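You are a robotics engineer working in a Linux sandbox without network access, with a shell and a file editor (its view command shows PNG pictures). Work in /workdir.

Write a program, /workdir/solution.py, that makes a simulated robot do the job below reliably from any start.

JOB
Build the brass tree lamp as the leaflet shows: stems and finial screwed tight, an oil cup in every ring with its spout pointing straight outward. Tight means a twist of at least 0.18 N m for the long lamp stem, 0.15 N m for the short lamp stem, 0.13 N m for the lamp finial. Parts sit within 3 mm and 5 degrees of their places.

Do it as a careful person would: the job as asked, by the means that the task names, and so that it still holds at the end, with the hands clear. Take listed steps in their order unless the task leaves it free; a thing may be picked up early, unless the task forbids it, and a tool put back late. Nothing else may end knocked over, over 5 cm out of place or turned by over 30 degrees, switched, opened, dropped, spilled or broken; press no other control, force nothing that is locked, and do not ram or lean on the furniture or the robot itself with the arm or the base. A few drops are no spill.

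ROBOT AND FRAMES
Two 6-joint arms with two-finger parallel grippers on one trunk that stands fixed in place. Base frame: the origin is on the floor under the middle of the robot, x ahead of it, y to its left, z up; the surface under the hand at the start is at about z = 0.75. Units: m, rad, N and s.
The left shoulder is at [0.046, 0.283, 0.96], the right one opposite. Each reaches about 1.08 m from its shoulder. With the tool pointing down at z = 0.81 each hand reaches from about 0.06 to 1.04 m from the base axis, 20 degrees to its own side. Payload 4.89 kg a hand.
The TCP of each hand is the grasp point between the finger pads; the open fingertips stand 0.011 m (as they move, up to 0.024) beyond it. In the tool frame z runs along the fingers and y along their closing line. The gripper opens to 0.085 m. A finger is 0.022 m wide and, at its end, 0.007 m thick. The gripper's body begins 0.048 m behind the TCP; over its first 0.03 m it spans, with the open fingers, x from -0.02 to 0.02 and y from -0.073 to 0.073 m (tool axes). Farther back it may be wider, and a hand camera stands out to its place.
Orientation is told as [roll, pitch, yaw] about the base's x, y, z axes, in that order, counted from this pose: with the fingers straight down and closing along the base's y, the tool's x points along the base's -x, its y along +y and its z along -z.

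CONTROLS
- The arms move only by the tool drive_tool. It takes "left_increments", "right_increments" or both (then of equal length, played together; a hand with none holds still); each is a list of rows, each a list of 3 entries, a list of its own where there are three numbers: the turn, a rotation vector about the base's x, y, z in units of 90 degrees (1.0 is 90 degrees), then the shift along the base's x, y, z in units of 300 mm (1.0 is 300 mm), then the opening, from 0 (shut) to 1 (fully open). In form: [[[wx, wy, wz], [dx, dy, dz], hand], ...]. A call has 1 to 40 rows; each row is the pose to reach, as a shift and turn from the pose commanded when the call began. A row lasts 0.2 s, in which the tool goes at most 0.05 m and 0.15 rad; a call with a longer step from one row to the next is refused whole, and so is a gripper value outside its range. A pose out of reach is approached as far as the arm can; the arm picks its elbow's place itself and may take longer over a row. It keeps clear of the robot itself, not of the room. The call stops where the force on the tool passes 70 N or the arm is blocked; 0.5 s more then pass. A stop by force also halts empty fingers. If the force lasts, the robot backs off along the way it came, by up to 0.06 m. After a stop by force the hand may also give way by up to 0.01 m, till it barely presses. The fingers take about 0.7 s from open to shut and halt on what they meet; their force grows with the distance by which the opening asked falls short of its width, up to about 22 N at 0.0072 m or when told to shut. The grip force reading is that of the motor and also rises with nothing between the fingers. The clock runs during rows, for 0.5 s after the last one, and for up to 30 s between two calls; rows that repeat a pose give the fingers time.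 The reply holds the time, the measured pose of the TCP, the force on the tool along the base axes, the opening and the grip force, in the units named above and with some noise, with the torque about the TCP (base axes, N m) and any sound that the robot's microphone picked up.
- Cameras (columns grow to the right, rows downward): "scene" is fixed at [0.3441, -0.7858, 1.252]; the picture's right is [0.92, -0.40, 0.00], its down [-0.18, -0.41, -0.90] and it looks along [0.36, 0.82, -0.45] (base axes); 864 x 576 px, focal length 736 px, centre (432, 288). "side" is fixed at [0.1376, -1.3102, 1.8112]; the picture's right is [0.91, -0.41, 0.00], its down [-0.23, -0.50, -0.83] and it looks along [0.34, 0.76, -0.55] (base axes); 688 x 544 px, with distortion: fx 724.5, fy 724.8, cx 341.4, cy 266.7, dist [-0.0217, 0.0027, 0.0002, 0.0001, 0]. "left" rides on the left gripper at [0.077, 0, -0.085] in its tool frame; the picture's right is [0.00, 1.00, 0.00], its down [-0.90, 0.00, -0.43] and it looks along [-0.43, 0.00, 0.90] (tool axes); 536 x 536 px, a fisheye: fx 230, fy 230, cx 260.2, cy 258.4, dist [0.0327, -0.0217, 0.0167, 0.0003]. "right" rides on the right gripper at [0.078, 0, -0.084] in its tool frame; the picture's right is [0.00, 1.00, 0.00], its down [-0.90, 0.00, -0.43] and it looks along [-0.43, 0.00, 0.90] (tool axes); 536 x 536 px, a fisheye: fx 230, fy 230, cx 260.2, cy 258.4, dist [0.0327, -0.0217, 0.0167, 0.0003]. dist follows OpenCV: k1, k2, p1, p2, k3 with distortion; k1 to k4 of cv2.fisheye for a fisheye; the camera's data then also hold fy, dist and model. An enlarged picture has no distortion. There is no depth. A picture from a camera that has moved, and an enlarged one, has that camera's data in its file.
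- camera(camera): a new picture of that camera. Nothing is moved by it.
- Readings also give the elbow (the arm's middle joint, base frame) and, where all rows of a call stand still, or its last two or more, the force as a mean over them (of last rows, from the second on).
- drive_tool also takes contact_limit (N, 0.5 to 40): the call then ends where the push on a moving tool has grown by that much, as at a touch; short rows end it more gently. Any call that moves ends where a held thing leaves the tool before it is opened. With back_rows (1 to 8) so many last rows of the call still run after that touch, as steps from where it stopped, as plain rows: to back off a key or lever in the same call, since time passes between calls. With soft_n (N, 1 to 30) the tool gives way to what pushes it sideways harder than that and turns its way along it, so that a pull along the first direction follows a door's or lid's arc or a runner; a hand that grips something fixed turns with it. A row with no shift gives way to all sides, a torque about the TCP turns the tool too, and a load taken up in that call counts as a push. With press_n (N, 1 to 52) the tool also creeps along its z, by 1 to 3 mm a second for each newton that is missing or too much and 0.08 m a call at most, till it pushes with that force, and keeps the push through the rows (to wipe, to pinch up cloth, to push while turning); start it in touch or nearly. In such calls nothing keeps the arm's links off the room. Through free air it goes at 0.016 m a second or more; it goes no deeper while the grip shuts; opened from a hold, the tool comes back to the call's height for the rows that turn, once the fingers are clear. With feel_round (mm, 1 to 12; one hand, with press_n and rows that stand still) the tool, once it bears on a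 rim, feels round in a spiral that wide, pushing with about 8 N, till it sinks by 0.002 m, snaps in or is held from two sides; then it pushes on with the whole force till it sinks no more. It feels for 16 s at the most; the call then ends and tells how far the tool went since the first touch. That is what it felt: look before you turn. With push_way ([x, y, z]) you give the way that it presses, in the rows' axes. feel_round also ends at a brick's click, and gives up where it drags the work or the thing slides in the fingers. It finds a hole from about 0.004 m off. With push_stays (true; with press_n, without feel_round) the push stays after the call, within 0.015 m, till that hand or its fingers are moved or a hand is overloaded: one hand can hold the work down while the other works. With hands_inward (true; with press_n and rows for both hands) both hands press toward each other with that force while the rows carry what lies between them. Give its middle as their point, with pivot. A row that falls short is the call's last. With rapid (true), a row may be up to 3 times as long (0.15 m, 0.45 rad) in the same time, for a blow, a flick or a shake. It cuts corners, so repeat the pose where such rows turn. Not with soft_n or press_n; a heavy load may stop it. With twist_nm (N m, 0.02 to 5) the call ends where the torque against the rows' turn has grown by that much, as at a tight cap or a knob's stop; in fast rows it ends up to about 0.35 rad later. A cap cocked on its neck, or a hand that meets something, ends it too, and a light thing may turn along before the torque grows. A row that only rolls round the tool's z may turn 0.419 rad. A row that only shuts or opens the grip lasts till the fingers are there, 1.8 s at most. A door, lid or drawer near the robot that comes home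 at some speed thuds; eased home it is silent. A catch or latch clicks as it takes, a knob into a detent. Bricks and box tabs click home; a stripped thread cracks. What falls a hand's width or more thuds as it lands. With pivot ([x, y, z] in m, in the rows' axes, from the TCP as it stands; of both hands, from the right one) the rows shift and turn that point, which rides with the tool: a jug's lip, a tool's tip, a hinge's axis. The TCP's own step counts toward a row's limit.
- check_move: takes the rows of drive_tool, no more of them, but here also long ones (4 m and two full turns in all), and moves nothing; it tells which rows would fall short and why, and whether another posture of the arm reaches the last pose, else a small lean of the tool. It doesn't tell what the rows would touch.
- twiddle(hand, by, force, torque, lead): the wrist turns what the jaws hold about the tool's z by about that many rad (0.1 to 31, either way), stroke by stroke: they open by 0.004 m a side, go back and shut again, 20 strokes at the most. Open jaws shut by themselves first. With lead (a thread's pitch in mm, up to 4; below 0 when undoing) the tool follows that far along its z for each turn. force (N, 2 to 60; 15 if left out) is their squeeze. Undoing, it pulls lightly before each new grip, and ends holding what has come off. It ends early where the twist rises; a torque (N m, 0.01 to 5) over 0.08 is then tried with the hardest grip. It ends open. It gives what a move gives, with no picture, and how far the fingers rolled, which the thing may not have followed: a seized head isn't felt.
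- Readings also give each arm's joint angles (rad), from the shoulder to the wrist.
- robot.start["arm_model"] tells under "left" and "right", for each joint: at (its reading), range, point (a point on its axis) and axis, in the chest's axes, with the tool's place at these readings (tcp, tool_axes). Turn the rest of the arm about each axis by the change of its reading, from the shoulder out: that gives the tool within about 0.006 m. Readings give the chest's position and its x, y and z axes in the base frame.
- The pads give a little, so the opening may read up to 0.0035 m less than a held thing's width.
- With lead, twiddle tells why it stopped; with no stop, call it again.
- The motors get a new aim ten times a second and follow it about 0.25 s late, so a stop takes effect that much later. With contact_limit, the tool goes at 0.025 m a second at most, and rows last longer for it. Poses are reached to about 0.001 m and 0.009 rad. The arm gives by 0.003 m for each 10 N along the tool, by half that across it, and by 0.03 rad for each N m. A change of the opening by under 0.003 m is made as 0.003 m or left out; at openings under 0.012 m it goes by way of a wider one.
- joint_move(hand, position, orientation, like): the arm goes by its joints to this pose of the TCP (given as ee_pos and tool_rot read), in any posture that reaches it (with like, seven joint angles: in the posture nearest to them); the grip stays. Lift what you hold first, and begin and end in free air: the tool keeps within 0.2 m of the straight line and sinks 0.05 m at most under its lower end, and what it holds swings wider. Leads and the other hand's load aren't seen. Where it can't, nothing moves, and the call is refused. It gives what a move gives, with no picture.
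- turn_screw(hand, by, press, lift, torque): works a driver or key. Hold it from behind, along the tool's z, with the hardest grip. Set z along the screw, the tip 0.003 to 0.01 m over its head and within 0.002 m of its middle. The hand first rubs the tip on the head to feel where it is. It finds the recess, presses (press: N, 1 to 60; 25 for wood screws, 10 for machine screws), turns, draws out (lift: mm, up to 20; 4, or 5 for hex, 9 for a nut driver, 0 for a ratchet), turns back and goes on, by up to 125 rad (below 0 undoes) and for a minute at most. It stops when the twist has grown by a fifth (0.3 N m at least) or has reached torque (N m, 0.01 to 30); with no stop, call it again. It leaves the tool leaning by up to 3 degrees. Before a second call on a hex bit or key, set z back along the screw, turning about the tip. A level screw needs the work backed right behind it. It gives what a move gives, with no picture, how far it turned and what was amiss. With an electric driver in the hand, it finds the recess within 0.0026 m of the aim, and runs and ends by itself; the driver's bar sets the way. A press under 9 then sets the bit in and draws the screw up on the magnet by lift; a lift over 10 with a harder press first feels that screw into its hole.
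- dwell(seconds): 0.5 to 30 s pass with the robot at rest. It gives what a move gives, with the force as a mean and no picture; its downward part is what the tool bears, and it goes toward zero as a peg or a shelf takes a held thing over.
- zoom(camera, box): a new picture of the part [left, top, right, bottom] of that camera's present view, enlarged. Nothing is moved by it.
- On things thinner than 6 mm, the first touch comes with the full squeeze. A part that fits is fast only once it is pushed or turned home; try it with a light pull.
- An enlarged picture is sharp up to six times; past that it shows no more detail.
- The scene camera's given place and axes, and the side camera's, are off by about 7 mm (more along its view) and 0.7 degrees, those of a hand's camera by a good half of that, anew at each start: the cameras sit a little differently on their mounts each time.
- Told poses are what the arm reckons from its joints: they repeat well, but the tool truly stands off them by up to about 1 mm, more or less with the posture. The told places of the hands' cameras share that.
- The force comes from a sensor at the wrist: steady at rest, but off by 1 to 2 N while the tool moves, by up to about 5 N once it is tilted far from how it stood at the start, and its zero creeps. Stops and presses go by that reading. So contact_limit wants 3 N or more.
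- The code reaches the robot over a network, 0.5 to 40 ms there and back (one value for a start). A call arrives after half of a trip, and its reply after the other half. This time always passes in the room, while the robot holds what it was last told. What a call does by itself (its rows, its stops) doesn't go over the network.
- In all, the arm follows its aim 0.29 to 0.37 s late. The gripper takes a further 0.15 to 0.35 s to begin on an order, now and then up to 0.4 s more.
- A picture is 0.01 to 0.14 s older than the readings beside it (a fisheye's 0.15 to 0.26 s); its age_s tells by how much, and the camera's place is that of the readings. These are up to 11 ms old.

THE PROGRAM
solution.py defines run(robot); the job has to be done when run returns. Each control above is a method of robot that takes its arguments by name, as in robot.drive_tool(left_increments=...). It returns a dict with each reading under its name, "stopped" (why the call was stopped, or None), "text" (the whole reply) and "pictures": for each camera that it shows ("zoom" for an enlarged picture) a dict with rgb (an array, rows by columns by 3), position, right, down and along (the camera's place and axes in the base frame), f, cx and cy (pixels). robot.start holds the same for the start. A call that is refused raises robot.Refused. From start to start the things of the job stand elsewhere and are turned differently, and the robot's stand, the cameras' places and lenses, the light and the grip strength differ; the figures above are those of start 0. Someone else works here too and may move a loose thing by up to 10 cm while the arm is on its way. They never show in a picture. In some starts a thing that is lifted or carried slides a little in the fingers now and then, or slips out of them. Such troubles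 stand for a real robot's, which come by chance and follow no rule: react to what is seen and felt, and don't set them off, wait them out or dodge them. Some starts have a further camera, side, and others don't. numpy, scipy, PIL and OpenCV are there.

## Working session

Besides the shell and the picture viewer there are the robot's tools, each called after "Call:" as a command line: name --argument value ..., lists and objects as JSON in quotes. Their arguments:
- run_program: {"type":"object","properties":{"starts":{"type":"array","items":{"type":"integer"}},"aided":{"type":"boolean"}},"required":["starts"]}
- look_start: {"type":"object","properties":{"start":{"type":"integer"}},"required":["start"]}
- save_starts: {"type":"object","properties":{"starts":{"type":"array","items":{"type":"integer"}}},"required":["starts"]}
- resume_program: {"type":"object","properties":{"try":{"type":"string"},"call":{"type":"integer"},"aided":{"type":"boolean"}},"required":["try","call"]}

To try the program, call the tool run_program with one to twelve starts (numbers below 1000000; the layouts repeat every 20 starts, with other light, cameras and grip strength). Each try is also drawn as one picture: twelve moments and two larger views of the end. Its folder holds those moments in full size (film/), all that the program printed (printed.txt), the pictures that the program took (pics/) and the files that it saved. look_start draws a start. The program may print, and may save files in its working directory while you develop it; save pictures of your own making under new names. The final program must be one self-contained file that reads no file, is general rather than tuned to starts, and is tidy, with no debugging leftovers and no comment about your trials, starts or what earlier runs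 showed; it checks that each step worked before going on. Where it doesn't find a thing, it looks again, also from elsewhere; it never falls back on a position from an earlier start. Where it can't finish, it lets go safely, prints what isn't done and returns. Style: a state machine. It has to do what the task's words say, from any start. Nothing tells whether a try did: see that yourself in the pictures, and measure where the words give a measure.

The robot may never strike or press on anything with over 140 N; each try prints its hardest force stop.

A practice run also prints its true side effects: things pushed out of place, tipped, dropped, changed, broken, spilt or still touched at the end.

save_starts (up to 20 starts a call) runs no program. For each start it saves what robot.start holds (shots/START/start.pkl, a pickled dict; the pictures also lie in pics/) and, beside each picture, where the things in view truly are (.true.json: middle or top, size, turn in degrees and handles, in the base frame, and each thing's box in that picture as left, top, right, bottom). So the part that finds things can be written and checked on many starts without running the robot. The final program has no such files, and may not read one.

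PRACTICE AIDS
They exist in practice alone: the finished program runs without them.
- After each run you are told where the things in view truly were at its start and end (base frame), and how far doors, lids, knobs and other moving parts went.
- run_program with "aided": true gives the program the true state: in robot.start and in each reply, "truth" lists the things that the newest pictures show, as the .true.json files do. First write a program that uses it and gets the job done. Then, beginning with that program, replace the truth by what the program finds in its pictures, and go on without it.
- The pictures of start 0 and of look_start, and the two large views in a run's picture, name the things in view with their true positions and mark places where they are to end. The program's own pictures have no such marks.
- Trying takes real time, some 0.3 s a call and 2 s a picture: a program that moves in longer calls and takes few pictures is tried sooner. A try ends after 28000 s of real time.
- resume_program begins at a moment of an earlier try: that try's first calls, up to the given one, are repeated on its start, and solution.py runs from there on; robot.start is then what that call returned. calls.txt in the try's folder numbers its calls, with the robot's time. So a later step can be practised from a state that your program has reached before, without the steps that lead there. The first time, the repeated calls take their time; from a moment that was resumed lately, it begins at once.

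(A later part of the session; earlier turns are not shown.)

```bash
cd /workdir && cat src/00_head.py src/15_parts.py src/30_hand.py
```

```text
"""Builds the brass tree lamp in the leaflet's order.

The parts are found by fitting their known shapes to the hand cameras' pictures.
run() steps through a state machine; each state checks its own result.
"""
import collections
import contextlib
import copy
import functools
import itertools
import math

import cv2
import numpy as np
from scipy.optimize import least_squares
from scipy.spatial import cKDTree
from scipy.spatial.transform import Rotation

MM = 1e-3
DEG = math.pi / 180
X, Y, Z = np.eye(3)


class Trouble(Exception):
    """A step didn't work; the state machine decides how to go on."""


# ---------------------------------------------------------------- geometry

def rot(vector):
    return Rotation.from_rotvec(vector).as_matrix()


def rotvec(matrix):
    return Rotation.from_matrix(matrix).as_rotvec()


def unit(v):
    return v / (np.linalg.norm(v, axis=-1, keepdims=True) + 1e-15)


def wrap(angle, period=2 * math.pi):
    return (angle + period / 2) % period - period / 2


def heading(angle):
    return np.array([math.cos(angle), math.sin(angle), 0.0])


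def bearing(v):
    return math.atan2(v[1], v[0])


def angle_between(a, b):
    return math.atan2(np.linalg.norm(np.cross(a, b)), a @ b)


def swing(a, b):
    """The smallest rotation that takes the direction a to b."""
    return rot(unit(np.cross(a, b)) * angle_between(a, b))


class Pose:
    """A rigid placement: rotation R and position p."""

    def __init__(self, R=np.eye(3), p=(0, 0, 0)):
        self.R, self.p = np.array(R, float), np.array(p, float)

    def __matmul__(self, other):
        return Pose(self.R @ other.R, self.R @ other.p + self.p)

    def __call__(self, points):
        return np.asarray(points) @ self.R.T + self.p

    def inv(self):
        return Pose(self.R.T, -self.R.T @ self.p)

    def shifted(self, step):
        return Pose(self.R, self.p + step)

    def turned(self, vector, about=None):
        about = self.p if about is None else about
        turn = rot(vector)
        return Pose(turn @ self.R, about + turn @ (self.p - about))

    @property
    def axis(self):
        return self.R[:, 2]

    @property
    def yaw(self):
        return bearing(self.R[:, 0])

    @property
    def tilt(self):
        return angle_between(self.axis, Z)


def upright(p, yaw=0.0):
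    return Pose(rot(Z * yaw), p)


# ---------------------------------------------------------------- the lamp's parts (profiles in mm)

HUB_HEIGHT, HUB_RADIUS, ARM_THICKNESS = 16 * MM, 15 * MM, 4.3 * MM
RING_FLOOR, RING_HEIGHT = 3 * MM, 9.6 * MM
CUP_HEIGHT, CUP_RADIUS = 25.5 * MM, 20.5 * MM
STEM_RADIUS = 14 * MM


Rest = collections.namedtuple('Rest', 'pose height period')
Rest.__doc__ = 'A way to lie on the table: the pose, the height of the widest section, the turn that repeats it.'
Hold = collections.namedtuple('Hold', 'height width depth spare', defaults=[14 * MM])
Hold.__doc__ = """Where the fingers close: the height on the axis, the width there, how far the pads reach past it,
and how much wider they may open."""


def resting(shape, R):
    """The pose with these axes in which the shape touches the table, its middle over the origin."""
    return Pose(R, (*-(R @ shape.middle)[:2], -(shape.vertices @ R[2]).min()))


class Foot(Shape):
    name = 'lamp foot'
    shoulder, height = 75 * MM, 102 * MM
    hold = Hold(54 * MM, 38 * MM, 6 * MM)

    def __init__(self):
        super().__init__([lathe([
            (0, 0), (72, 0), (72, 5), (70.5, 6.7), (66, 7.8), (62.5, 14), (45, 24.3), (27.6, 32), (16.3, 37.5),
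            (12, 46), (19, 53.9), (12, 62.3), (12, 69.9), (18, 69.9), (18, 75), (4.8, 75), (4.8, 100.5),
            (4, 102), (0, 102)], 72)])
        self.rests = [Rest(Pose(), 8 * MM, 0)]


class Tier(Shape):
    """A hub with arms that end in rings; the first arm lies along x. turn is its angle in the leaflet."""
    height = HUB_HEIGHT

    def __init__(self, name, arms, reach, bore, waist, turn):
        self.name, self.arms, self.reach, self.turn = name, arms, reach * MM, turn * DEG
        self.period = 2 * math.pi / arms
        self.hold = Hold(11 * MM, 2 * HUB_RADIUS, 4 * MM, min(14, reach - 39) * MM)
        ring = lathe([(0, 0), (15.1, 0), (15.1, 9.6), (13.1, 9.6), (11.5, 8.1), (11.5, 3), (0, 3)], 24, (reach, 0))
        side = [(14, 5.5), (waist, 3.2), (waist + 3.9, 7.3), (reach - 14.4, 4)]
        arm = prism([(x, -y) for x, y in side] + side[::-1], 0, ARM_THICKNESS / MM)
        hub = lathe([(bore, 8), (bore, 0), (15, 0), (15, 16), (bore, 16), (bore, 8)], 48)
        super().__init__([hub] + [piece @ rot(Z * k * self.period).T for k in range(arms) for piece in (ring, arm)])
        self.rests = [Rest(Pose(), 5 * MM, self.period), Rest(Pose(rot(X * math.pi), Z * HUB_HEIGHT), 12 * MM, self.period)]

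    def seat(self, ring):
        """Where a cup sits in this ring, its spout (x) pointing outward."""
        return upright(self.reach * heading(ring * self.period) + RING_FLOOR * Z, ring * self.period)


class Spindle(Shape):
    """A stem or the finial: bored and tapped below, with a plain band for the fingers.

    Its collar and its stud are good enough to drag it by.
    """

    def __init__(self, name, bore, stud, pitch, turns, twist, band, profile):
        self.name, self.pitch, self.turns, self.twist = name, pitch, turns, twist
        self.band_radius, self.band_bottom, self.shoulder = np.array(band) * MM
        self.height = profile[-1][1] * MM
        self.hold = Hold((self.band_bottom + self.shoulder) / 2, 2 * self.band_radius, 9 * MM)
        self.end_holds = [Hold(3 * MM, 2 * STEM_RADIUS, 4 * MM)]
        if stud:
            self.end_holds.append(Hold(self.height - 9 * MM, 2 * stud * MM, 4 * MM))
        collar = [(0, 13), (bore, 13), (bore, 0), (14, 0), (14, 5.4), (10.9, 9.4), (10, 13.3)]
        super().__init__([lathe(collar + profile)], crease=62 * DEG)
        sag = (STEM_RADIUS - self.band_radius) / self.band_bottom
        lying = resting(self, rot(Y * (math.pi / 2 + sag)))
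        self.rests = [Rest(Pose(), self.shoulder - 5 * MM, 0), Rest(lying, STEM_RADIUS, 2 * math.pi)]


class Cup(Shape):
    name, height, hold = 'oil cup', CUP_HEIGHT, Hold(21 * MM, 2 * CUP_RADIUS, 7 * MM)

    def __init__(self):
        loft = lathe([(0, 0), (10.4, 0), (10.4, 7.2), (13.5, 8.8), (20.25, 17.1), (20.5, 25.5), (18.9, 25.5),
                      (17, 17.7), (9, 11), (0, 10)], 48)
        spout = np.exp(-(wrap(np.arange(48) * math.pi / 24) / 0.302) ** 2)
        loft[..., :2] *= (1 + 0.422 * np.outer([0, 0, 0, 0, 0.38, 1, 1, 0.38, 0, 0], spout))[..., None]
        super().__init__([loft], crease=60 * DEG)
        self.rests = [Rest(Pose(), 22 * MM, 2 * math.pi), Rest(Pose(rot(X * math.pi), Z * CUP_HEIGHT), 6 * MM, 2 * math.pi)]


FOOT, CUP = Foot(), Cup()
TIERS = [Tier('large lamp tier', 6, 88, 5.38, 43.2, 0),
         Tier('medium lamp tier', 4, 64, 4.38, 31, 45),
         Tier('small lamp tier', 3, 46, 3.38, 23.2, 0)]
SPINDLES = [
    Spindle('long lamp stem', 5.2, 3.8, 1.5, 4, 0.18, (14, 55.3, 70.7), [
        (8, 13.3), (8, 17.3), (12.5, 22.2), (8, 27.1), (8, 39.3), (12.5, 44.3), (8, 49.3), (8, 51.3), (14, 55.3),
        (14, 70.7), (3.8, 70.7), (3.8, 96.2), (2.9, 97.2), (0, 97.2)]),
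    Spindle('short lamp stem', 4.1, 2.8, 1.25, 4, 0.15, (14, 37.6, 52.8), [
        (8, 13.3), (8, 17.6), (12.5, 22.6), (8, 27.6), (8, 33.3), (14, 37.6), (14, 52.8), (2.8, 52.8), (2.8, 78.5),
        (2, 79.4), (0, 79.4)]),
    Spindle('lamp finial', 3.1, None, 1.0, 6, 0.13, (13, 32.1, 46.1), [
        (7, 13.3), (7, 20.3), (11, 23.2), (7, 26.4), (13, 32.1), (13, 46.1), (8.2, 54.8), (3.1, 62.1), (0.8, 72),
        (0, 72)])]

PARTS = collections.Counter({FOOT: 1, CUP: sum(tier.arms for tier in TIERS), **dict.fromkeys(TIERS + SPINDLES, 1)})

LEAFLET_SIZE, LEAFLET_LEAN = np.array([420, 297]), 30 * DEG
LEAFLET_TOP = LEAFLET_SIZE[1] * np.array([math.sin(LEAFLET_LEAN), math.cos(LEAFLET_LEAN)])


def across_leaflet(outline, margin=0):
    """A body as wide as the leaflet with this side view (x, z); the origin is the middle of its lower edge."""
    out, back = (np.linspace(a, b, 9) for a, b in (outline[:2], outline[2:]))
    rings = prism(np.concatenate([out, back]), -LEAFLET_SIZE[0] / 2 - margin, LEAFLET_SIZE[0] / 2 + margin)
    loft = np.concatenate([rings[:1], np.linspace(rings[1], rings[2], 11), rings[3:]])
    return Shape([loft @ rot(X * math.pi / 2).T], spacing=3 * MM)


LEAFLET = across_leaflet([(2, 0), LEAFLET_TOP + (2, 0), LEAFLET_TOP, (0, 0)])
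LEAFLET_WITH_STAND = across_leaflet([(LEAFLET_TOP[0] + 10, 0), LEAFLET_TOP + (10, 0), LEAFLET_TOP, (0, 0)], 4)

# ---------------------------------------------------------------- arms and hands

DOWN = np.diag([-1.0, 1.0, -1.0])
FULL_OPENING, PAD_WIDTH = 85.3 * MM, 22 * MM
TOLD_MOUNT = Pose(np.array([[0, 1, 0], [-0.90286, 0, -0.42993], [-0.42993, 0, 0.90286]]).T, (0.0769, 0, -0.0843))


def fingertip(opening):
    """How far the pads reach beyond the TCP."""
    return np.interp(opening / MM, [0, 30, 41, 51, 70, 85], [24, 23.7, 22.4, 21, 16.5, 11]) * MM


def gripper_boxes(opening):
    """The gripper as boxes in the tool frame: (box, low or high corner, axis)."""
    half, tip = opening / 2 / MM, fingertip(opening) / MM
    side = [[(-11, half, tip - 17), (11, half + 7, tip)],
            [(-11, half, tip - 43), (11, half + 11.5, tip - 14)],
            [(-19, half, tip - 61), (19, min(half + 38, 73), tip - 43)],
            [(-20, 0, -100), (20, 73, min(tip - 61, -48))]]
    other = [[(x0, -y1, z0), (x1, -y0, z1)] for (x0, y0, z0), (x1, y1, z1) in side]
    rest = [[(-38, -38, -200), (38, 38, -88)], [(30, -15, -122), (98, 15, -76)], [(-55, -22, -122), (-30, 22, -78)]]
    return np.array(side + other + rest, float) * MM


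def box_loft(low, high):
    (x0, y0, z0), (x1, y1, z1) = low / MM, high / MM
    return prism([(x0, y0), (x1, y0), (x1, y1), (x0, y1)], z0, z1)


def box_corners(boxes):
    return np.stack([boxes[:, [i, j, k], [0, 1, 2]] for i in (0, 1) for j in (0, 1) for k in (0, 1)], 1).reshape(-1, 3)


def box_distance(points, boxes):
    if not len(points):
        return 1.0
    outside = np.maximum(boxes[:, None, 0] - points, points - boxes[:, None, 1])
    return math.sqrt((np.maximum(outside, 0) ** 2).sum(2).min())


def segment_distance(points, a, b):
    share = np.clip((points - a) @ (b - a) / ((b - a) @ (b - a)), 0, 1)
    return np.linalg.norm(points - a - share[:, None] * (b - a), axis=1).min(initial=1.0)


class Arm:
    """Elbow-up kinematics of one arm, measured from the robot's own description of it."""

    def __init__(self, start, side):
        model = start['arm_model'][side]
        points = np.array(model['point']) + start['chest position']
        across = np.array(model['axis'][1])
        flat = points - np.outer(points @ across, across)
        self.base = points[0]
        self.upper_arm, self.forearm = np.linalg.norm(flat[3] - flat[1]), np.linalg.norm(flat[4] - flat[3])
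        self.offset, self.wrist = (points[6] - points[0]) @ across, np.linalg.norm(flat[6, :2] - flat[4, :2])
        self.tool = np.linalg.norm(points[5] - start['chest position'] - model['tcp'] + self.wrist * unit(
            np.cross(across, Z)))
        self.roll_limit = model['range'][6][1] - 0.06

    def wrist_frame(self, p, axis):
        """The wrist's place, the direction across the arm's plane, and the axis of the last joint but one."""
        wrist = p - self.tool * axis
        out = (wrist - self.base)[:2]
        forward = bearing(out) - math.asin(np.clip(self.offset / np.linalg.norm(out), -1, 1))
        across = heading(forward + math.pi / 2)
        return wrist, across, unit(np.cross(axis, across))

    def roll(self, pose):
        """The angle of the last joint."""
        ahead = self.wrist_frame(pose.p, pose.axis)[2]
        return math.atan2(np.cross(ahead, pose.R[:, 0]) @ pose.axis, -ahead @ pose.R[:, 0])

    def posed(self, p, axis, roll):
        x = rot(-axis * roll) @ -self.wrist_frame(p, axis)[2]
        return Pose(np.column_stack([x, np.cross(axis, x), axis]), p)

    def slack(self, pose):
        """How much farther the arm could stretch; negative where the pose can't be had."""
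        wrist, across, ahead = self.wrist_frame(pose.p, pose.axis)
        span = np.linalg.norm(wrist - self.wrist * ahead - self.offset * across - self.base)
        if abs(self.roll(pose)) > self.roll_limit or abs(pose.axis @ across) > 0.9 or span < 0.3:
            return -1.0
        return self.upper_arm + self.forearm - 0.006 - span

    def links(self, pose):
        """The wrist and forearm as capsules: two ends and a radius each."""
        wrist, across, ahead = self.wrist_frame(pose.p, pose.axis)
        knuckle = wrist - self.wrist * ahead
        line = knuckle - self.offset * across - self.base
        span = min(np.linalg.norm(line), self.upper_arm + self.forearm)
        bend = math.acos(min(1.0, (self.upper_arm ** 2 + span ** 2 - self.forearm ** 2) / (2 * self.upper_arm * span)))
        elbow = self.base + self.upper_arm * (rot(-across * bend) @ unit(line))
        return [(wrist + 0.09 * pose.axis, wrist - 0.03 * pose.axis, 0.046), (wrist, knuckle - 0.03 * ahead, 0.046),
                (knuckle, self.base + line, 0.048), (self.base + line, elbow, 0.05)]

    def between(self, a, b, step, turn):
        """Poses from a (left out) to b, the last joint turning the way that its range allows."""
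        roll_a, roll_b = self.roll(a), self.roll(b)
        lean = rotvec(swing(a.axis, b.axis))
        spin = abs(roll_b - roll_a) + np.linalg.norm(lean) + abs(wrap(bearing(b.p - self.base) - bearing(a.p - self.base)))
        count = int(max(np.linalg.norm(b.p - a.p) / step, spin / turn)) + 1
        return [self.posed(a.p + s * (b.p - a.p), rot(s * lean) @ a.axis, roll_a + s * (roll_b - roll_a))
                for s in np.arange(1, count + 1) / count]


class Hand:
    """One arm with its gripper and camera. Poses are in the frame in which the cameras place things."""

    def __init__(self, robot, side):
        self.robot, self.side, self.arm = robot, side, Arm(robot.start, side)
        self.reading, self.lens = robot.start, robot.start['pictures'][side]
        self.white = white_level(self.lens['rgb'])
        self.mount, self.offset, self.bias = TOLD_MOUNT, np.zeros(3), np.zeros(3)
        self.asked = FULL_OPENING
        self.load = None
        self.tool_of(self.lens)

    def read(self, name):
        return np.array(self.reading[f'{self.side}_{name}'], float)

    @property
    def pose(self):
        R = Rotation.from_euler('xyz', self.read('tool_rot')).as_matrix() @ DOWN
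        return Pose(R, self.read('ee_pos') + self.bias + self.offset)

    @property
    def opening(self):
        return float(self.read('opening'))

    @property
    def held(self):
        """The load where it is now; load itself is told in the tool's frame."""
        return self.load.at(self.pose @ self.load.pose)

    @property
    def gripping(self):
        return self.asked == 0 and self.opening > 4 * MM

    def tool_of(self, data):
        axes = Rotation.from_matrix(np.column_stack([data['right'], data['down'], data['along']])).as_matrix()
        tool = Pose(axes, data['position']) @ TOLD_MOUNT.inv()
        self.bias = tool.p - self.read('ee_pos')
        return tool.shifted(self.offset)

    def call(self, control, /, **arguments):
        try:
            self.reading = getattr(self.robot, control)(**arguments)
        except self.robot.Refused as refusal:
            raise Trouble(f'{control} was refused: {refusal}')
        return self.reading['stopped']

    def follow(self, poses, **options):
        """Drives through the poses, one a row. Returns why it ended early, or None."""
        poses, grip = list(poses), self.asked / FULL_OPENING
        while poses:
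            here, rows = self.pose, []
            while poses and len(rows) < 40 and np.linalg.norm(turn := rotvec(poses[0].R @ here.R.T)) < 2.9:
                last = poses.pop(0)
                rows.append([(turn / (math.pi / 2)).tolist(), ((last.p - here.p) / 0.3).tolist(), grip])
            if stopped := self.call('drive_tool', **{f'{self.side}_increments': rows}, **options):
                return stopped
            if np.linalg.norm(self.pose.p - last.p) > 6 * MM and 'press_n' not in options:
                return 'the arm fell short'
        return None

    def leg(self, a, b, step, turn=0.12):
        """Rows along the straight way from a to b, easing in at the start and out at the end."""
        poses = [a, *self.arm.between(a, b, step / 10, turn / 10)]
        way = np.cumsum([max(np.linalg.norm(q.p - p.p) / step, np.linalg.norm(rotvec(q.R @ p.R.T)) / turn)
                         for p, q in itertools.pairwise(poses)])
        marks = [0.0]
        while marks[-1] < way[-1]:
            marks.append(marks[-1] + min(1.0, 0.3 * len(marks), max(0.2, (way[-1] - marks[-1]) / 2)))
        return [poses[1 + i] for i in np.searchsorted(way[:-1], marks[1:])]

    def move(self, *goals, step=0.04, **options):
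        rows = [pose for a, b in itertools.pairwise([self.pose, *goals]) for pose in self.leg(a, b, step)]
        if stopped := self.follow(rows + [goals[-1]] * 2, **options):
            raise Trouble(f'the {self.side} hand was stopped: {stopped}')

    def settle(self, goal, **options):
        """Goes to a goal nearby and takes out what is left of the error."""
        for _ in range(3):
            self.move(goal, step=0.015, **options)
            if np.linalg.norm(self.pose.p - goal.p) < 0.25 * MM:
                break

    def feel_to(self, *legs, limit=4.0):
        """Goes along the legs, each a goal and a row's length, unless it touches something. Returns whether it did."""
        poses = [self.pose]
        for goal, step in legs:
            poses += self.arm.between(poses[-1], goal, step, 0.03)
        return bool(self.follow(poses[1:] + poses[-1:], contact_limit=limit))

    def set_opening(self, opening):
        self.asked = min(opening, FULL_OPENING)
        self.follow([self.pose] * 4)

    def wait(self, seconds=0.5):
        self.call('dwell', seconds=seconds)

    def picture(self, centre, radius):
        """An enlarged picture of a ball of this radius round the centre."""
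        sight = (self.pose @ self.mount).inv()(centre)
        aim = np.arctan2(sight[:2], sight[2]).clip(-0.8, 0.8)
        spread = np.arcsin(np.clip(radius / np.hypot(sight[:2], sight[2]), 0.05, 0.9))
        left, top, right, bottom = np.tan(np.clip([aim - spread, aim + spread], -0.92, 0.92)).ravel()
        corners = np.array([(left, top), (right, top), (right, bottom), (left, bottom)])
        angle = np.arctan(np.linalg.norm(corners, axis=1, keepdims=True))
        bent = angle * np.polyval([*self.lens['dist'][::-1], 1], angle ** 2)
        u, v = np.sort(self.lens['f'] * bent * unit(corners) + (self.lens['cx'], self.lens['cy']), axis=0).T
        box = np.array([u[1], v[1], u[2], v[2]]).clip(0, self.lens['rgb'].shape[0] - 1)
        data = self.robot.zoom(camera=self.side, box=box.round().astype(int).tolist())['pictures']['zoom']
        tool, self.white = self.tool_of(data), np.maximum(self.white, white_level(data['rgb']))
        fingers = Shape([box_loft(*box) for box in gripper_boxes(self.opening)[:8]], spacing=1.0)
        return Picture(data, tool, self.mount, self.white, [Body(fingers, tool)])

    def eye_on(self, point, distance, side, slant, lean=0.0):
        """The tool pose that puts the camera on this side of the point, slanted so far from overhead."""
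        R = rot(Z * (side + math.pi)) @ rot(-Y * lean) @ DOWN
        eye = point + distance * (math.sin(slant) * heading(side) + math.cos(slant) * Z)
        return Pose(R, eye - R @ self.mount.p)
```

```bash
cd /workdir && cat src/40_bench.py; cat exp/devrun.py; cat exp/sm.sh; cat exp/tq.py; cat build.sh
```

```text
# ---------------------------------------------------------------- the table, the lamp, and room to move

Step = collections.namedtuple('Step', 'shape level ring')
FOOT_STEP = Step(FOOT, -1, 0)
STEPS = [step for level, tier in enumerate(TIERS) for step in (
    Step(tier, level, 0), Step(SPINDLES[level], level, 0), *(Step(CUP, level, k) for k in range(tier.arms)))]
ALLOWED_SHIFT, ALLOWED_TURN = 3 * MM, 5 * DEG
TABLE_HEIGHT, TRAVEL_GAP = 0.75, 15 * MM


def describe(step):
    return f'oil cup {step.ring + 1} of the {TIERS[step.level].name}' if step.shape is CUP else step.shape.name


class Lamp(dict):
    """The parts that are on the lamp, by their steps."""

    @property
    def foot(self):
        return self[FOOT_STEP]

    def tier(self, level):
        return self[Step(TIERS[level], level, 0)]

    def carrier(self, level):
        """The foot or stem whose stud takes the tier and the spindle of this level."""
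        return self[Step(SPINDLES[level - 1], level - 1, 0)] if level else self.foot

    def shoulder(self, level):
        return self.carrier(level).pose(Z * self.carrier(level).shape.shoulder)

    def stud_top(self, level):
        return self.carrier(level).pose(Z * self.carrier(level).shape.height)

    def place(self, step):
        """Where the part of this step belongs."""
        if step.shape is CUP:
            return self.tier(step.level).pose @ TIERS[step.level].seat(step.ring)
        if step.shape in SPINDLES:
            return upright(self.shoulder(step.level) + Z * HUB_HEIGHT)
        return upright(self.shoulder(step.level), step.shape.turn + (self.tier(0).pose.yaw if self.tiers() else 0))

    def places(self, step):
        """The poses that do for this step, as the part looks the same in them."""
        place = self.place(step)
        count = step.shape.arms if step.shape in TIERS else 1
        return [place.turned(Z * k * 2 * math.pi / count) for k in range(count)]

    def holds(self, body, step, share=2 / 3):
        """Whether the body sits as the part of this step should, within this share of what the job allows."""
        if body is None:
            return False
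        place = self.place(step)
        aside, height = np.linalg.norm((body.pose.p - place.p)[:2]), abs((body.pose.p - place.p)[2])
        turn = 0 if step.shape in SPINDLES else min(abs(wrap(body.pose.yaw - pose.yaw)) for pose in self.places(step))
        return max(aside, height) < share * ALLOWED_SHIFT and max(body.pose.tilt, turn) < share * ALLOWED_TURN

    def finished(self):
        lamp = Lamp(self)
        for step in STEPS:
            lamp.setdefault(step, Body(step.shape, lamp.place(step)))
        return lamp

    def moved(self, shift, plays=np.zeros((len(TIERS), 3))):
        """The lamp shifted, and each tier with its cups moved on its stud by an x, y and turn of its own."""
        lamp = Lamp()
        for step, body in self.items():
            x, y, turn = plays[step.level] * (step.shape is CUP or step.shape in TIERS)
            lamp[step] = body.at(body.pose.turned(Z * turn, self.foot.pose.p).shifted(shift + x * X + y * Y))
        return lamp

    def frame(self):
        return [body for step, body in self.items() if step.shape is not CUP]

    def tiers(self):
        return [step for step in STEPS if step.shape in TIERS and step in self]

    def laden(self, level):
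        return any(step.shape is CUP and step.level == level for step in self)

    def aligned(self, pictures, steps, span, others):
        """The lamp with the tiers of these steps turned, by up to span, as the pictures show them."""
        plays = np.zeros((len(TIERS), 3))
        for step in steps:
            rest = [body for body in self.frame() if body is not self[step]] + others
            plays[step.level, 2] = find_arms(pictures, self[step], min(span, step.shape.period / 2), rest)
        return self.moved(np.zeros(3), plays)

    def fitted(self, pictures, others):
        """The lamp at its best pose nearby. Its cups are left out of the fit, as they may have shifted."""
        def arranged(x):
            return lamp.moved(x[:3], x[4:].reshape(-1, 3) + Z * x[3])

        cups = [body for step, body in self.items() if step.shape is CUP]
        lamp = self.aligned(pictures, [step for step in self.tiers()[-1:] if not self.laden(step.level)], 5 * DEG, others + cups)
        spread = [3 * MM, 3 * MM, 1 * MM, 2 * DEG] + [0.3 * MM, 0.3 * MM, 0.5 * DEG] * len(TIERS)
        return arranged(adjust(pictures, lambda x: (arranged(x).frame(), None), spread, REACHES, others + cups))

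    def sought(self, pictures, reach, others):
        """The lamp as the pictures show it within this reach of where it is, its tiers turned any way."""
        lamp = self
        for span, step in ((reach, max(reach / 40, 1 * MM)), (3 * MM, 1 * MM)):
            shifts = lattice([X, Y], span, step)
            score = sum(slide(pictures, body, shifts, step, others) for body in lamp.frame() if body.shape not in TIERS)
            lamp = lamp.moved(shifts[np.argmax(score)])
        return lamp.aligned(pictures, lamp.tiers(), math.pi, others).fitted(pictures, others)

    def agreement(self, pictures, others):
        """How well the frame agrees with the pictures: as a whole, or its worst tier among those shown well.

        Less is asked of a tier that carries cups, as they blur the edges of its rings.
        """
        scores, counts, tiers = [], [], []
        for step, body in self.items():
            if step.shape is not CUP:
                rest = [other for other in self.values() if other is not body] + others
                scores.append(agreement(pictures, body, rest))
                counts.append(sum(len(picture.visible_edges(body, rest)) for picture in pictures))
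                if step.shape in TIERS and counts[-1] > 150:
                    tiers.append(scores[-1] + 0.1 * self.laden(step.level))
        return min([np.dot(scores, counts) / max(sum(counts), 100), *tiers])


class Bench:
    """What is known to be on the table. unseen is the height to keep clear while things aren't found yet."""

    def __init__(self):
        self.level, self.unseen = TABLE_HEIGHT, 0.0
        self.leaflet = self.mat = None
        self.lamp, self.loose = Lamp(), []
        self.specks, self.bare = (), np.zeros((0, 3))
        self.failed_grips, self.tried_spots, self.flaws = [], [], []

    def floor(self, points, margin=8 * MM):
        """The height of the mat, or of the table beside it, under these points. margin narrows the mat."""
        return self.level if self.mat is None else np.where(within(points, self.mat, margin), self.level, TABLE_HEIGHT)

    def fixtures(self):
        return [self.leaflet, *self.lamp.values()] if self.leaflet else []

    def others(self, body=None):
        return [b for b in self.fixtures() + self.loose if b is not body]

    def cloud(self, without=None):
        return point_tree(tuple(self.others(without)) + self.specks)

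    def replace(self, old, new=None):
        self.loose = [body for body in self.loose if body is not old] + ([new] if new else [])
        return new

    def adopt_cups(self):
        """Counts as mounted the loose cups that sit well in a ring."""
        for step, body in itertools.product(STEPS, self.loose):
            if step.shape is body.shape is CUP and Step(TIERS[step.level], step.level, 0) in self.lamp:
                if step not in self.lamp and self.lamp.holds(body, step):
                    self.lamp[step] = body
                    self.replace(body)

    def missing(self):
        return PARTS - collections.Counter(body.shape for body in self.others())

    def free_spots(self, without):
        """Bare places on the mat, and how far it is from each to the nearest thing as seen from above."""
        return self.bare, cKDTree(self.cloud(without).data[::3, :2]).query(self.bare[:, :2])[0]


@functools.lru_cache(8)
def point_tree(bodies):
    return cKDTree(np.concatenate([np.zeros((1, 3))] + [body.skin for body in bodies]), balanced_tree=False)


class Room:
    """How near a hand, its arm and its load would come to what is on the table."""

    def __init__(self, bench, arm, opening, load=None, without=None):
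        self.bench, self.arm, self.load, self.floor = bench, arm, load, bench.level + bench.unseen
        self.cloud, self.boxes = bench.cloud(without), gripper_boxes(opening)
        self.coarse, self.corners = self.cloud.data[::15], box_corners(self.boxes)

    def near(self, pose, boxes):
        low, high = boxes[:, 0].min(0) - 2 * TRAVEL_GAP, boxes[:, 1].max(0) + 2 * TRAVEL_GAP
        around = self.cloud.query_ball_point(pose((low + high) / 2), np.linalg.norm(high - low) / 2)
        local = pose.inv()(self.cloud.data[around])
        return box_distance(local[((local > low) & (local < high)).all(1)], boxes)

    def height(self, points):
        return (points[:, 2] - self.bench.floor(points, -8 * MM)).min() - self.bench.unseen

    def gap(self, pose):
        """The least distance, told up to twice the travel gap."""
        gaps = [2 * TRAVEL_GAP, self.height(pose(self.corners)), self.near(pose, self.boxes)]
        for a, b, radius in self.arm.links(pose):
            gaps.append(min(segment_distance(self.coarse, a, b), a[2] - self.floor, b[2] - self.floor) - radius - 0.01)
        if self.load:
            points = pose(self.load.skin[::len(self.load.skin) // 300 + 1])
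            gaps += [self.height(points), self.cloud.query(points, distance_upper_bound=gaps[0])[0].min()]
        return min(gaps)

    def passes(self, a, b, needed):
        """Whether the straight way is within reach, with the gap that needed(pose) asks for all along."""
        poses, slack = self.arm.between(a, b, 12 * MM, 0.1), min(0.0, self.arm.slack(a) - 1 * MM)
        return all(self.arm.slack(pose) >= slack and self.gap(pose) >= needed(pose)
                   for pose in poses[2::4] + poses[::4] + poses[1::2])

    def raised(self, pose, height):
        """The pose lifted to this height, and drawn toward the shoulder if the reach asks for that."""
        roll, p = self.arm.roll(pose), np.array([*pose.p[:2], max(height, pose.p[2])])
        for _ in range(30):
            lifted = self.arm.posed(p, pose.axis, roll)
            if self.arm.slack(lifted) >= min(0.01, self.arm.slack(pose)) - 1e-6:
                break
            p = p + 5 * MM * unit((self.arm.base - p) * [1, 1, 0])
        return lifted

    def retreat(self, pose, distance):
        """A pose clear of things: straight up, or back along the fingers where that has more room."""
        def room(goal):
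            return min(self.gap(station) for station in self.arm.between(pose, goal, 6 * MM, 0.1)[1:])

        up, back = self.raised(pose, pose.p[2] + distance), pose.shifted(-pose.axis * distance)
        return back if room(up) < 1 * MM < room(back) and self.arm.slack(back) > 0 else up

    def route(self, start, goal, margin=TRAVEL_GAP):
        """The legs of a low, short and clear way to the goal, or None. Only near its ends may it be as tight as they are."""
        ends = [(pose.p, min(self.gap(pose), margin) - 1.5 * MM) for pose in (start, goal)]
        if self.arm.slack(goal) < 0 or ends[1][1] < 0:
            return None

        def needed(pose):
            return min(margin, *(gap + 0.1 * np.linalg.norm(pose.p - p) for p, gap in ends))

        detours = [(0, 0.0, 0), *itertools.product(range(3), (0.04, 0.1, 0.2), range(0, 360, 60))]
        options = itertools.product(np.arange(0, 0.42, 0.03), detours)
        for rise, (which, size, way) in sorted(options, key=lambda option: option[0] + option[1][1]):
            height = min(start.p[2], goal.p[2]) + rise
            stations = [self.raised(start, height), self.raised(goal, height)]
            if which == 2:
                across = self.arm.between(*stations, 0.02, 0.1)
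                stations.insert(1, across[len(across) // 2])
            k = (0, -1, 1)[which]
            stations[k] = self.arm.posed(stations[k].p + size * heading(way * DEG), stations[k].axis, self.arm.roll(stations[k]))
            if all(self.passes(a, b, needed) for a, b in itertools.pairwise([start, *stations, goal])):
                return stations + [goal]
        return None


# ---- development wrapper
import pickle, os, io, time, json, traceback
_G = globals()
_NAMED = {id(v): k for k, v in list(_G.items()) if isinstance(v, (type, Shape)) and not k.startswith('_') and getattr(v, '__module__', None) == __name__}
_SH = {s.name: s for s in PARTS}
class _P(pickle.Pickler):
    def persistent_id(s, o):
        if isinstance(o, _Spy): return ('robot', 0)
        if isinstance(o, Shape) and getattr(o, 'name', None) in _SH: return ('shape', o.name)
        if id(o) in _NAMED and _G[_NAMED[id(o)]] is o: return ('g', _NAMED[id(o)])
    def reducer_override(s, o):
        if isinstance(o, Body): return Body, (o.shape, o.pose)
        if isinstance(o, Hand):
            d = dict(o.__dict__); d['reading'] = {k: v for k, v in o.reading.items() if k not in ('pictures', 'truth', 'text')}
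            d['lens'] = dict(o.lens, rgb=np.zeros((o.lens['rgb'].shape[0], 1, 3), np.uint8))
            return object.__new__, (Hand,), d
        if isinstance(o, Picture):
            return _picture, (dict(rgb=o.raw, f=o.f, cx=o.centre[0] + .5, cy=o.centre[1] + .5), o.tool, o.tool.inv() @ o.camera, o.white_, o.opening_)
        if o is _picture: return NotImplemented
        return NotImplemented
def _picture(data, tool, mount, white, opening):
    P = Picture(data, tool, mount, white, [Body(Shape([box_loft(*b) for b in gripper_boxes(opening)[:8]], spacing=1.0), tool)])
    P.white_, P.opening_ = white, opening
    return P
_NAMED[id(_picture)] = '_picture'
_new = Grip.__new__
Grip.__new__ = lambda cls, *a: _new(cls, *([None] * (5 - len(a))), *a)
class _U(pickle.Unpickler):
    robot = None
    def persistent_load(s, p):
        return s.robot if p[0] == 'robot' else _SH[p[1]] if p[0] == 'shape' else _G[p[1]]
def _dump(o, f):
    with open(f, 'wb') as h: _P(h).dump(o)
def _load(f, robot=None):
    u = _U(open(f, 'rb')); u.robot = robot
    return u.load()
class _Spy:
    def __init__(s, robot):
        s.robot, s.start, s.Refused, s.n, s.t, s.last = robot, robot.start, robot.Refused, 0, 0, robot.start
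    def __getattr__(s, name):
        def call(**kw):
            s.n += 1
            r = s.last = getattr(s.robot, name)(**kw)
            s.t = r.get('t', s.t)
            extra = [l for l in r.get('text', '').splitlines() if 'sound' in l.lower() or 'heard' in l.lower()]
            if extra: print(f'    #{s.n} SOUND', extra)
            if name == 'drive_tool':
                side = 'left' if 'left_increments' in kw else 'right'
                opts = {k: v for k, v in kw.items() if 'increments' not in k}
                if r['stopped'] or _VERBOSE:
                    print(f'    #{s.n} {side[0]} {len(kw[side + "_increments"])} rows {opts} -> {str(r["stopped"]).split("; the commanded")[0].replace("the force on the tool changed by as much as was asked", "touch")} F{np.round(r[side + "_contact_force"], 1)} T{np.round(r[side + "_torque"], 2)} op {r[side + "_opening"] * 1e3:.1f}')
            elif name not in ('zoom', 'dwell'):
                print(f'    #{s.n} {name} {kw} -> {r["stopped"]} |', ' '.join(l for l in r['text'].splitlines() if not l.startswith(('left_', 'right_', 'chest', 't:'))))
            return r
        return call
_VERBOSE = False
_print = print
def print(*a, **k):
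    with open('log.txt', 'a') as f: _print(*a, file=f)
_pics = []
class _Lite:
    def __init__(s, r): s.r = r
    def __reduce__(s): return s.r
_old_picture = Hand.picture
def _new_picture(self, *a):
    P = _old_picture(self, *a); P.white_, P.opening_ = self.white, self.opening
    _pics.append(_Lite((_picture, (dict(rgb=P.raw, f=P.f, cx=P.centre[0] + .5, cy=P.centre[1] + .5), P.tool, P.tool.inv() @ P.camera, P.white_, P.opening_))))
    return P
Hand.picture = _new_picture
_STATES = [k for k, v in vars(Job).items() if callable(v) and k not in ('__init__', 'run', 'goal', 'tool_at', 'let_go', 'centre_on_spindle') and v.__code__.co_argcount == 1]
def _wrap(name, fn):
    def state(self):
        spy = self.hands[0].robot
        _dump((self, name, spy.n), f'snap/{spy.n:04d}_{name}.pkl')
        m = self.move
        print(f'[{spy.n} t={spy.t:.0f} cpu={time.process_time():.0f}] {name}' + (f' {m.hand.side[0]} {m.body.shape.name} {m.body.middle.round(3)} -> {describe(m.step) if m.step else m.goal.p.round(3)} tilt {m.body.pose.tilt / DEG:.0f}->{m.goal.tilt / DEG:.0f} lean {angle_between((m.body.pose @ m.grip.tool).axis, -Z) / DEG:.0f} w {m.grip.width / MM:.0f}{" DRAG" * m.dragged}' if name == 'approach' else ''), flush=True)
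        n = spy.n; _pics.clear()
        try: return fn(self)
        finally:
            if _pics: _dump(list(_pics), f'snap/{n:04d}_{name}.pics')
    state.__name__ = name
    return state
for _k in _STATES: setattr(Job, _k, _wrap(_k, getattr(Job, _k)))
_fh = fit_held
def fit_held(picture, held, others):
    r = _fh(picture, held, others); T = picture.tool; pinch = Z * held.shape.hold.height
    print('    held: shift', (T.R.T @ (r.pose(pinch) - held.pose(pinch)) / MM).round(2), 'turn', (T.R.T @ rotvec(r.pose.R @ held.pose.R.T) / DEG).round(1), 'agr %.2f->%.2f like %.2f' % (agreement([picture], held, others), agreement([picture], r, others), likeness([picture], r, others)))
    return r
_lf = Lamp.fitted
def _fitted(self, pictures, others):
    r = _lf(self, pictures, others)
    fr = [b for s, b in r.items() if s.shape is not CUP]
    print('    lamp: shift', ((r.foot.pose.p - self.foot.pose.p) / MM).round(2), 'yaws', np.round([b.pose.yaw / DEG for b in fr if b.shape in TIERS], 1), 'agr', np.round([agreement(pictures, b, [o for o in r.values() if o is not b] + others) for b in fr], 2))
    return r
Lamp.fitted = _fitted
_fr = fit_resting
def fit_resting(pictures, body, others, reach=3 * MM):
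    r = _fr(pictures, body, others, reach)
    if reach > 5 * MM: print('    close: shift', ((r.middle - body.middle) / MM).round(2), 'turn %.1f agr %.2f like %.2f' % (rotvec(r.pose.R @ body.pose.R.T)[2] / DEG, agreement(pictures, r, others), likeness(pictures, r, others)))
    return r
_fs = fit_seated
def fit_seated(pictures, body, others):
    r = _fs(pictures, body, others)
    print('    seated', body.shape.name, 'off', ((r.pose.p - body.pose.p) / MM).round(2), 'tilt %.1f turn %.1f agr %.2f' % (r.pose.tilt / DEG, wrap(r.pose.yaw - body.pose.yaw) / DEG, agreement(pictures, r, others)))
    return r
_ft = Hand.feel_to
def _feel(self, *legs, **k):
    r = _ft(self, *legs, **k)
    print('      felt', r, 'off goal', ((self.pose.p - legs[-1][0].p) / MM).round(2))
    return r
Hand.feel_to = _feel
np.set_printoptions(precision=3, suppress=True, linewidth=200)
def run(robot):
    os.makedirs('snap', exist_ok=True)
    spy = _Spy(robot)
    if robot.start['t'] > 1:
        job, name, spy.n = _load(open('/workdir/exp/resume.txt').read().strip(), spy)
        for h in job.hands: h.reading = robot.start
        fresh = Job.__new__(Job); _si = Station.__init__; Station.__init__ = lambda *a: None; Job.__init__(fresh, None); Station.__init__ = _si
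        for o, f in ((job, fresh), (job.bench, Bench())):
            for k, v in vars(f).items(): vars(o).setdefault(k, v)
    else:
        job, name = Job(spy), 'look_round'
    if os.path.exists('/workdir/exp/hook.py'): exec(open('/workdir/exp/hook.py').read(), dict(_G, job=job, spy=spy, _G=_G))
    job.run(getattr(job, name))
    if not vars(job).keys() & set(_STATES + ['run']): _dump((job, 'end', spy.n), 'snap/end.pkl')
_sf = Stray.find
def _find(self, shapes):
    t = time.process_time(); r = _sf(self, shapes)
    print('    stray: seeds', len(self.seeds), 'views', len(self.pictures), r and (r.shape.name, r.middle.round(3), 'tilt %.0f agr %.2f like %.2f' % (r.pose.tilt / DEG, agreement(self.pictures, r, self.known), likeness(self.pictures, r, self.known))), '%.0fs' % (time.process_time() - t))
    return r
Stray.find = _find
_pf = Plan.find
def _pfind(self, wanted, least):
    r = _pf(self, wanted, least)
    if len(r) < 8: print('    plan:', [(b.shape.name, b.middle.round(3).tolist(), round(b.pose.tilt / DEG)) for b in r])
    return r
Plan.find = _pfind
_hw = Hand.wait
def _wait(self, *a):
    _hw(self, *a); print('      wait: Tz %.3f op %.1f yaw %.3f' % (self.read('torque')[2], self.opening / MM, self.pose.yaw))
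Hand.wait = _wait
def _judge(spy):
    T = {}
    for cam in ('scene', 'left', 'right'):
        for t in spy.robot.camera(camera=cam).get('truth') or []:
            T[(t['name'], tuple(t['centre']))] = t
    tiers = {t['name']: t for t in T.values() if 'tier' in t['name']}
    if not tiers: return
    out = []
    for c in (t for t in T.values() if 'cup' in t['name']):
        best = None
        for sh in TIERS:
            if sh.name in tiers:
                t = tiers[sh.name]; y0 = t['yaw'] + {6: 30, 4: 45, 3: _SMALL}[sh.arms]
                foot = next(x for x in T.values() if 'foot' in x['name'])
                for k in range(sh.arms):
                    a = y0 * DEG + k * sh.period
                    d = np.array(c['centre']) - np.array([*foot['centre'][:2], t['centre'][2] + 0.008]) - sh.reach * heading(a) - 0.0043 * heading(c["yaw"] * DEG)
                    if best is None or np.linalg.norm(d) < best[0]: best = np.linalg.norm(d), wrap(c['yaw'] * DEG - a) / DEG, c['tilt'], sh.arms
        out.append(best)
    print('JUDGE', [(t['name'][:6], t['yaw'], t['tilt'], t['centre'][2]) for t in T.values() if 'cup' not in t['name']])
    print('JUDGE cups', len(out), ' '.join('%d:%.0f/%.0f/%.0f' % (n, d / MM, y, t) for d, y, t, n in sorted(out, key=lambda o: -o[3])))
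_SMALL = 90
_run = run
def run(robot):
    _run(robot)
    _judge(_Spy(robot))
_hf = Hand.follow
def _follow(self, poses, **k):
    poses = list(poses); r = _hf(self, poses, **k)
    if len(poses) == 2 and not k: print('      step: Tz %.2f op %.1f gf %.0f' % (self.read('torque')[2], self.opening / MM, self.read('gripper_force')))
    return r
Hand.follow = _follow
#!/bin/bash
# summary of the runs with this number
for d in /workdir/runs/$1_start*; do echo "== $(basename $d) $(grep -E '^\[' $d/log.txt | tail -1)"
grep -E "^[a-zA-Z]|SOUND|DROP|stray: seeds [1-9]" $d/log.txt | sed 's/; the commanded pose is now the measured one//; s/stopped in row . (.* hand): //' | cut -c1-${2:-190}
awk '/\] tighten$/{printf " |"} $1=="step:"{printf " %s", $3; g=$7} /twiddle.*.by.: 0.3,/{printf " TW"} END{print " gf", g}' $d/log.txt; done
import re,glob,sys,numpy as np
for f in sorted(glob.glob(sys.argv[1] if len(sys.argv)>1 else 'runs/0[23][0-9]*/log.txt')):
    L=open(f).read().splitlines()
    last=None; cur=None; name=None; out=[]
    for l in L:
        m=re.search(r'approach . (.*?) \[',l)
        if m: name=m[1]
        m=re.search(r'lamp: shift \[(.*?)\] yaws \[(.*?)\]',l)
        if m:
            y=np.array([float(x) for x in m[2].split()])
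            if cur is not None and cur['done']:
                d=(y-cur['before']).round(1) if len(y)==len(cur['before']) else None
                out.append(f"{cur['name'][:5]}{'f' if 'fin' in cur['name'] else ' '} {' '.join(cur['ev'])} => {d}"); cur=None
            last=y
        if l.endswith('] screw'): cur=dict(name=name,before=last,ev=[],done=False)
        if cur is not None:
            if 'twist_nm' in l:
                m=re.search(r'(\d+) rows.*row (\d+)',l); cur['ev'].append('seat')
            m=re.search(r"twiddle.*'by': 0.3.*'torque': ([\d.]+)\} -> (.*?) \| fingers rolled: ([\d.]+) strokes: (\d+)",l)
            if m: cur['ev'].append(f"TW({float(m[1]):.2f},{'ok' if 'asked' in m[2] else m[2][:20]},{m[3]},{m[4]})")
            m=re.search(r'wait: Tz (\S+)',l)
            if m: cur['ev'].append('z'+m[1][:-1])
            m=re.search(r'step: Tz (\S+) op \S+ gf (\d+)',l)
            if m: cur['ev'].append(m[1]); cur['gf']=m[2]
            if l.endswith('] release'): cur['done']=True; cur['ev'].append('gf'+cur['gf'] if 'gf' in cur else '')
    if out: print(f[5:-8]); print('\n'.join('    '+o for o in out))
#!/bin/bash
# usage: build.sh [extra files appended for development]
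cd /workdir
cat src/*.py "$@" > solution.py
if [ $# -gt 0 ]; then sed -i 's/^        self.nearness_maps, self.silhouettes = {}, {}$/&; self.raw = data["rgb"]/' solution.py; fi
python3 -m py_compile solution.py
```

```bash
cd /workdir && python3 exp/tq.py 'runs/0[23][0-9]*/log.txt' | tail -150
```

```text
021_start11
    long   seat TW(0.28,ok,0.0,2)  => [-0.1]
    short  seat TW(0.25,ok,0.017,2)  => [-0.1  0.3]
    lamp f seat TW(0.23,ok,0.0,2)  => [0.3 1.  1.2]
021_start12
    long   seat TW(0.28,ok,0.0,2)  => [-0.1]
    short  seat TW(0.25,ok,0.0,2)  => [0.  0.1]
    lamp f seat TW(0.23,ok,0.0,2)  => [0.2 0.8 1. ]
021_start7
    long   seat TW(0.28,ok,0.0,2)  => [0.]
    short  seat TW(0.25,ok,0.157,2)  => [0.1 0. ]
    lamp f seat TW(0.23,None,0.297,1) TW(0.23,ok,0.017,2)  => [0.1 0.  0.2]
021_start9
    long   seat TW(0.28,None,0.297,1) TW(0.28,ok,0.0,2)  => [-0.2]
    short  seat TW(0.25,None,0.297,1) TW(0.25,None,0.297,1) TW(0.25,None,0.297,1) TW(0.25,None,0.297,1) seat TW(0.25,None,0.297,1) TW(0.25,None,0.297,2) TW(0.25,ok,0.0,2)  => [-0.3 -0.9]
    lamp f seat TW(0.23,None,0.297,1) TW(0.23,None,0.297,2) TW(0.23,ok,0.0,2)  => [-0.8 -1.1 -2. ]
023_start14
    long   seat z-0.01 0.23 0.40 gf35 => [-0.1]
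    short  seat z-0.02 0.11 0.19 0.19 0.07 0.22 gf35 => [-0.1 -0.6]
    lamp f seat z-0.01 0.10 0.14 0.19 0.20 0.15 0.16 0.11 0.26 gf35 => [-0.2 -0.9 -0.9]
023_start15
    long   seat z0.01 0.25 0.17 0.12 0.28 gf25 => [-0.2]
    short  seat z0.01 0.13 0.21 0.24 0.21 0.10 0.27 gf25 => [-0.2 -0.9]
    lamp f seat z0.01 0.12 0.15 0.18 0.27 gf25 => [-0.3 -0.7 -1.3]
023_start16
    long   seat z-0.01 0.19 0.29 gf34 => [-0.1]
    short  seat z0.00 0.14 0.21 0.26 gf34 => [-0.1 -0.6]
    lamp f seat z-0.03 0.05 0.10 0.12 0.18 0.20 gf34 => [-0.1 -0.4  0.9]
023_start17
    long   seat z-0.02 0.12 0.10 0.27 gf24 => [-0.2]
    short  seat z-0.01 0.14 0.22 gf25 => [ 0.  -0.3]
    lamp f seat z-0.01 0.09 0.09 0.14 0.13 0.08 0.19 0.21 gf24 => [-0.2 -0.9 -0.7]
023_start19
    long   seat z0.01 0.25 0.37 gf43 => [-0.5]
    short  seat z-0.01 0.09 0.17 0.26 gf43 => [-0.1 -0.4]
    lamp f seat z-0.02 0.09 0.10 0.14 0.17 0.22 gf43 => [-0.6 -0.9 -1.8]
023_start6
    long   seat z0.02 0.03 0.03 0.05 0.05 0.05 0.03 0.05 0.19 0.26 TW(0.26,ok,0.0,2) gf34 => [-0.1]
    short  seat z0.01 0.14 0.22 0.25 gf34 => [-0.2 -0.5]
    lamp f seat z0.01 0.10 0.14 0.14 0.17 0.19 0.09 0.21 0.32 gf34 => [-0.3 -0.7 -0.6]
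024_start0
    long   seat TW(0.27,ok,0.0,2)  => [0.]
    short  seat TW(0.24,ok,0.0,2)  => [0. 0.]
    lamp f seat TW(0.22,ok,0.0,2)  => [0.  0.  0.1]
024_start13
    long   seat TW(0.27,ok,0.0,2)  => [-0.4]
    short  seat TW(0.24,ok,0.0,2)  => [0. 0.]
    lamp f seat TW(0.22,ok,0.0,2)  => [0.1 0.  0.1]
024_start2
    long   seat TW(0.27,ok,0.0,2)  => [-0.8]
    short  seat TW(0.24,ok,0.0,2)  => [-0.2  0. ]
    lamp f seat TW(0.22,None,0.297,1) z0.00 0.25 gf42 => [-0.1 -0.1 -0.8]
024_start8
    long   seat TW(0.27,ok,0.0,2)  => [-0.1]
    short  seat TW(0.24,ok,0.0,2)  => [0.  0.1]
027_start3
    long   z-0.02  => [0.2]
    long   seat TW(0.27,ok,0.0,2)  => [0.]
    short  seat TW(0.24,None,0.297,1) z0.02 0.30 gf26 => [-0.  -0.7]
    lamp f z-0.02  => [0.  0.3 0.3]
    lamp f seat TW(0.22,None,0.297,1) z-0.03 0.17 0.21 gf26 => [-0.1  0.  -1.1]
028_start2094
    long   seat TW(0.27,ok,0.017,2)  => [0.]
    short  seat TW(0.24,ok,0.017,2)  => [0. 0.]
    lamp f seat TW(0.22,ok,0.0,2)  => [-0.1  0.1 -0.2]
028_start2136
    long   seat TW(0.27,None,0.297,1) z-0.01 0.23 0.18 0.13 0.11 0.35 gf22 => [-0.1]
    short  seat TW(0.24,ok,0.0,2)  => [-0.  0.]
    lamp f seat TW(0.22,ok,0.0,2)  => [-0.3 -0.3 -1.3]
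028_start2157
    long   seat TW(0.27,ok,0.0,2)  => [-0.1]
    short  seat TW(0.24,ok,0.157,2)  => [-0.1 -0.2]
    lamp f seat TW(0.22,ok,0.0,2)  => [-0.1 -0.1  1.3]
028_start2214
    long   seat TW(0.27,ok,0.0,2)  => [-0.1]
    short  seat TW(0.24,ok,0.0,2)  => [ 0.1 -0.1]
    lamp f seat TW(0.22,ok,0.0,2)  => [0.2 0.  0.4]
028_start2226
    long   seat TW(0.27,None,0.297,1) z-0.02 0.17 0.13 0.05 0.19 0.33 gf20 => [-0.2]
    short  seat TW(0.24,None,0.297,1) z-0.02 0.21 0.17 0.12 0.10 0.12 0.26 gf20 => [-0.1 -1.1]
    lamp f seat TW(0.22,None,0.297,1) z-0.01 0.16 0.22 gf20 => [ 0.  -0.5 -1.1]
029_start2073
    long   seat TW(0.27,ok,0.087,2)  => [-0.1]
    short  seat TW(0.24,ok,0.0,2)  => [-0.1 -0.2]
    lamp f seat TW(0.22,ok,0.017,2)  => [ 0.   0.  -0.6]
030_start3010
    long   seat TW(0.27,ok,0.0,2)  => [-0.]
    short  seat TW(0.24,ok,0.017,2)  => [-0.1  0.2]
    lamp f seat TW(0.22,ok,0.017,2)  => [-0.2  0.1  1.4]
030_start3031
    long   seat TW(0.27,None,0.297,1) z0.02 0.30 gf26 => [-0.1]
    short  seat TW(0.24,ok,0.157,2)  => [-0.1 -0.1]
    lamp f seat TW(0.22,None,0.297,1) z0.03 0.27 gf26 => [-0.1 -0.1 -1.7]
030_start3052
    long   seat TW(0.27,ok,0.017,2)  => [-0.3]
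    short  seat TW(0.24,ok,0.157,2)  => [-0.1 -0.2]
    lamp f seat TW(0.22,None,0.297,1) z0.03 0.24 0.26 gf29 => [-0.1 -0.1 -4.1]
030_start3073
    long   seat TW(0.27,ok,0.07,2)  => [-0.1]
    short  seat TW(0.24,None,0.297,1) z0.00 0.26 gf22 => [-0.1 -0.8]
    lamp f seat TW(0.22,ok,0.0,2)  => [0.  0.2 0. ]
030_start3095
    long   seat TW(0.27,ok,0.0,2)  => [-0.4]
    short  seat TW(0.24,None,0.297,1) z-0.02 0.24 gf21 => [ 0.1 -0.4]
    lamp f seat TW(0.22,ok,0.0,2)  => [0.2 0.1 0.1]
030_start3118
    long   seat TW(0.27,ok,0.017,2)  => [-0.1]
    short  seat TW(0.24,ok,0.017,2)  => [-0.1  0. ]
    lamp f seat TW(0.22,None,0.297,1) z0.03 0.21 0.25 0.27 gf39 => [-0.5 -1.1 -6.5]
030_start3139
    long   seat TW(0.27,ok,0.0,2)  => [0.]
    short  seat TW(0.24,ok,0.0,2)  => [ 0.1 -0.4]
    lamp f seat TW(0.22,ok,0.0,2)  => [0. 0. 0.]
030_start3141
    long   seat TW(0.27,ok,0.0,2)  => [0.]
    short  seat TW(0.24,ok,0.0,2)  => [-0.2  0.1]
    lamp f seat TW(0.22,ok,0.0,2)  => [-0.2  0.   0.1]
```

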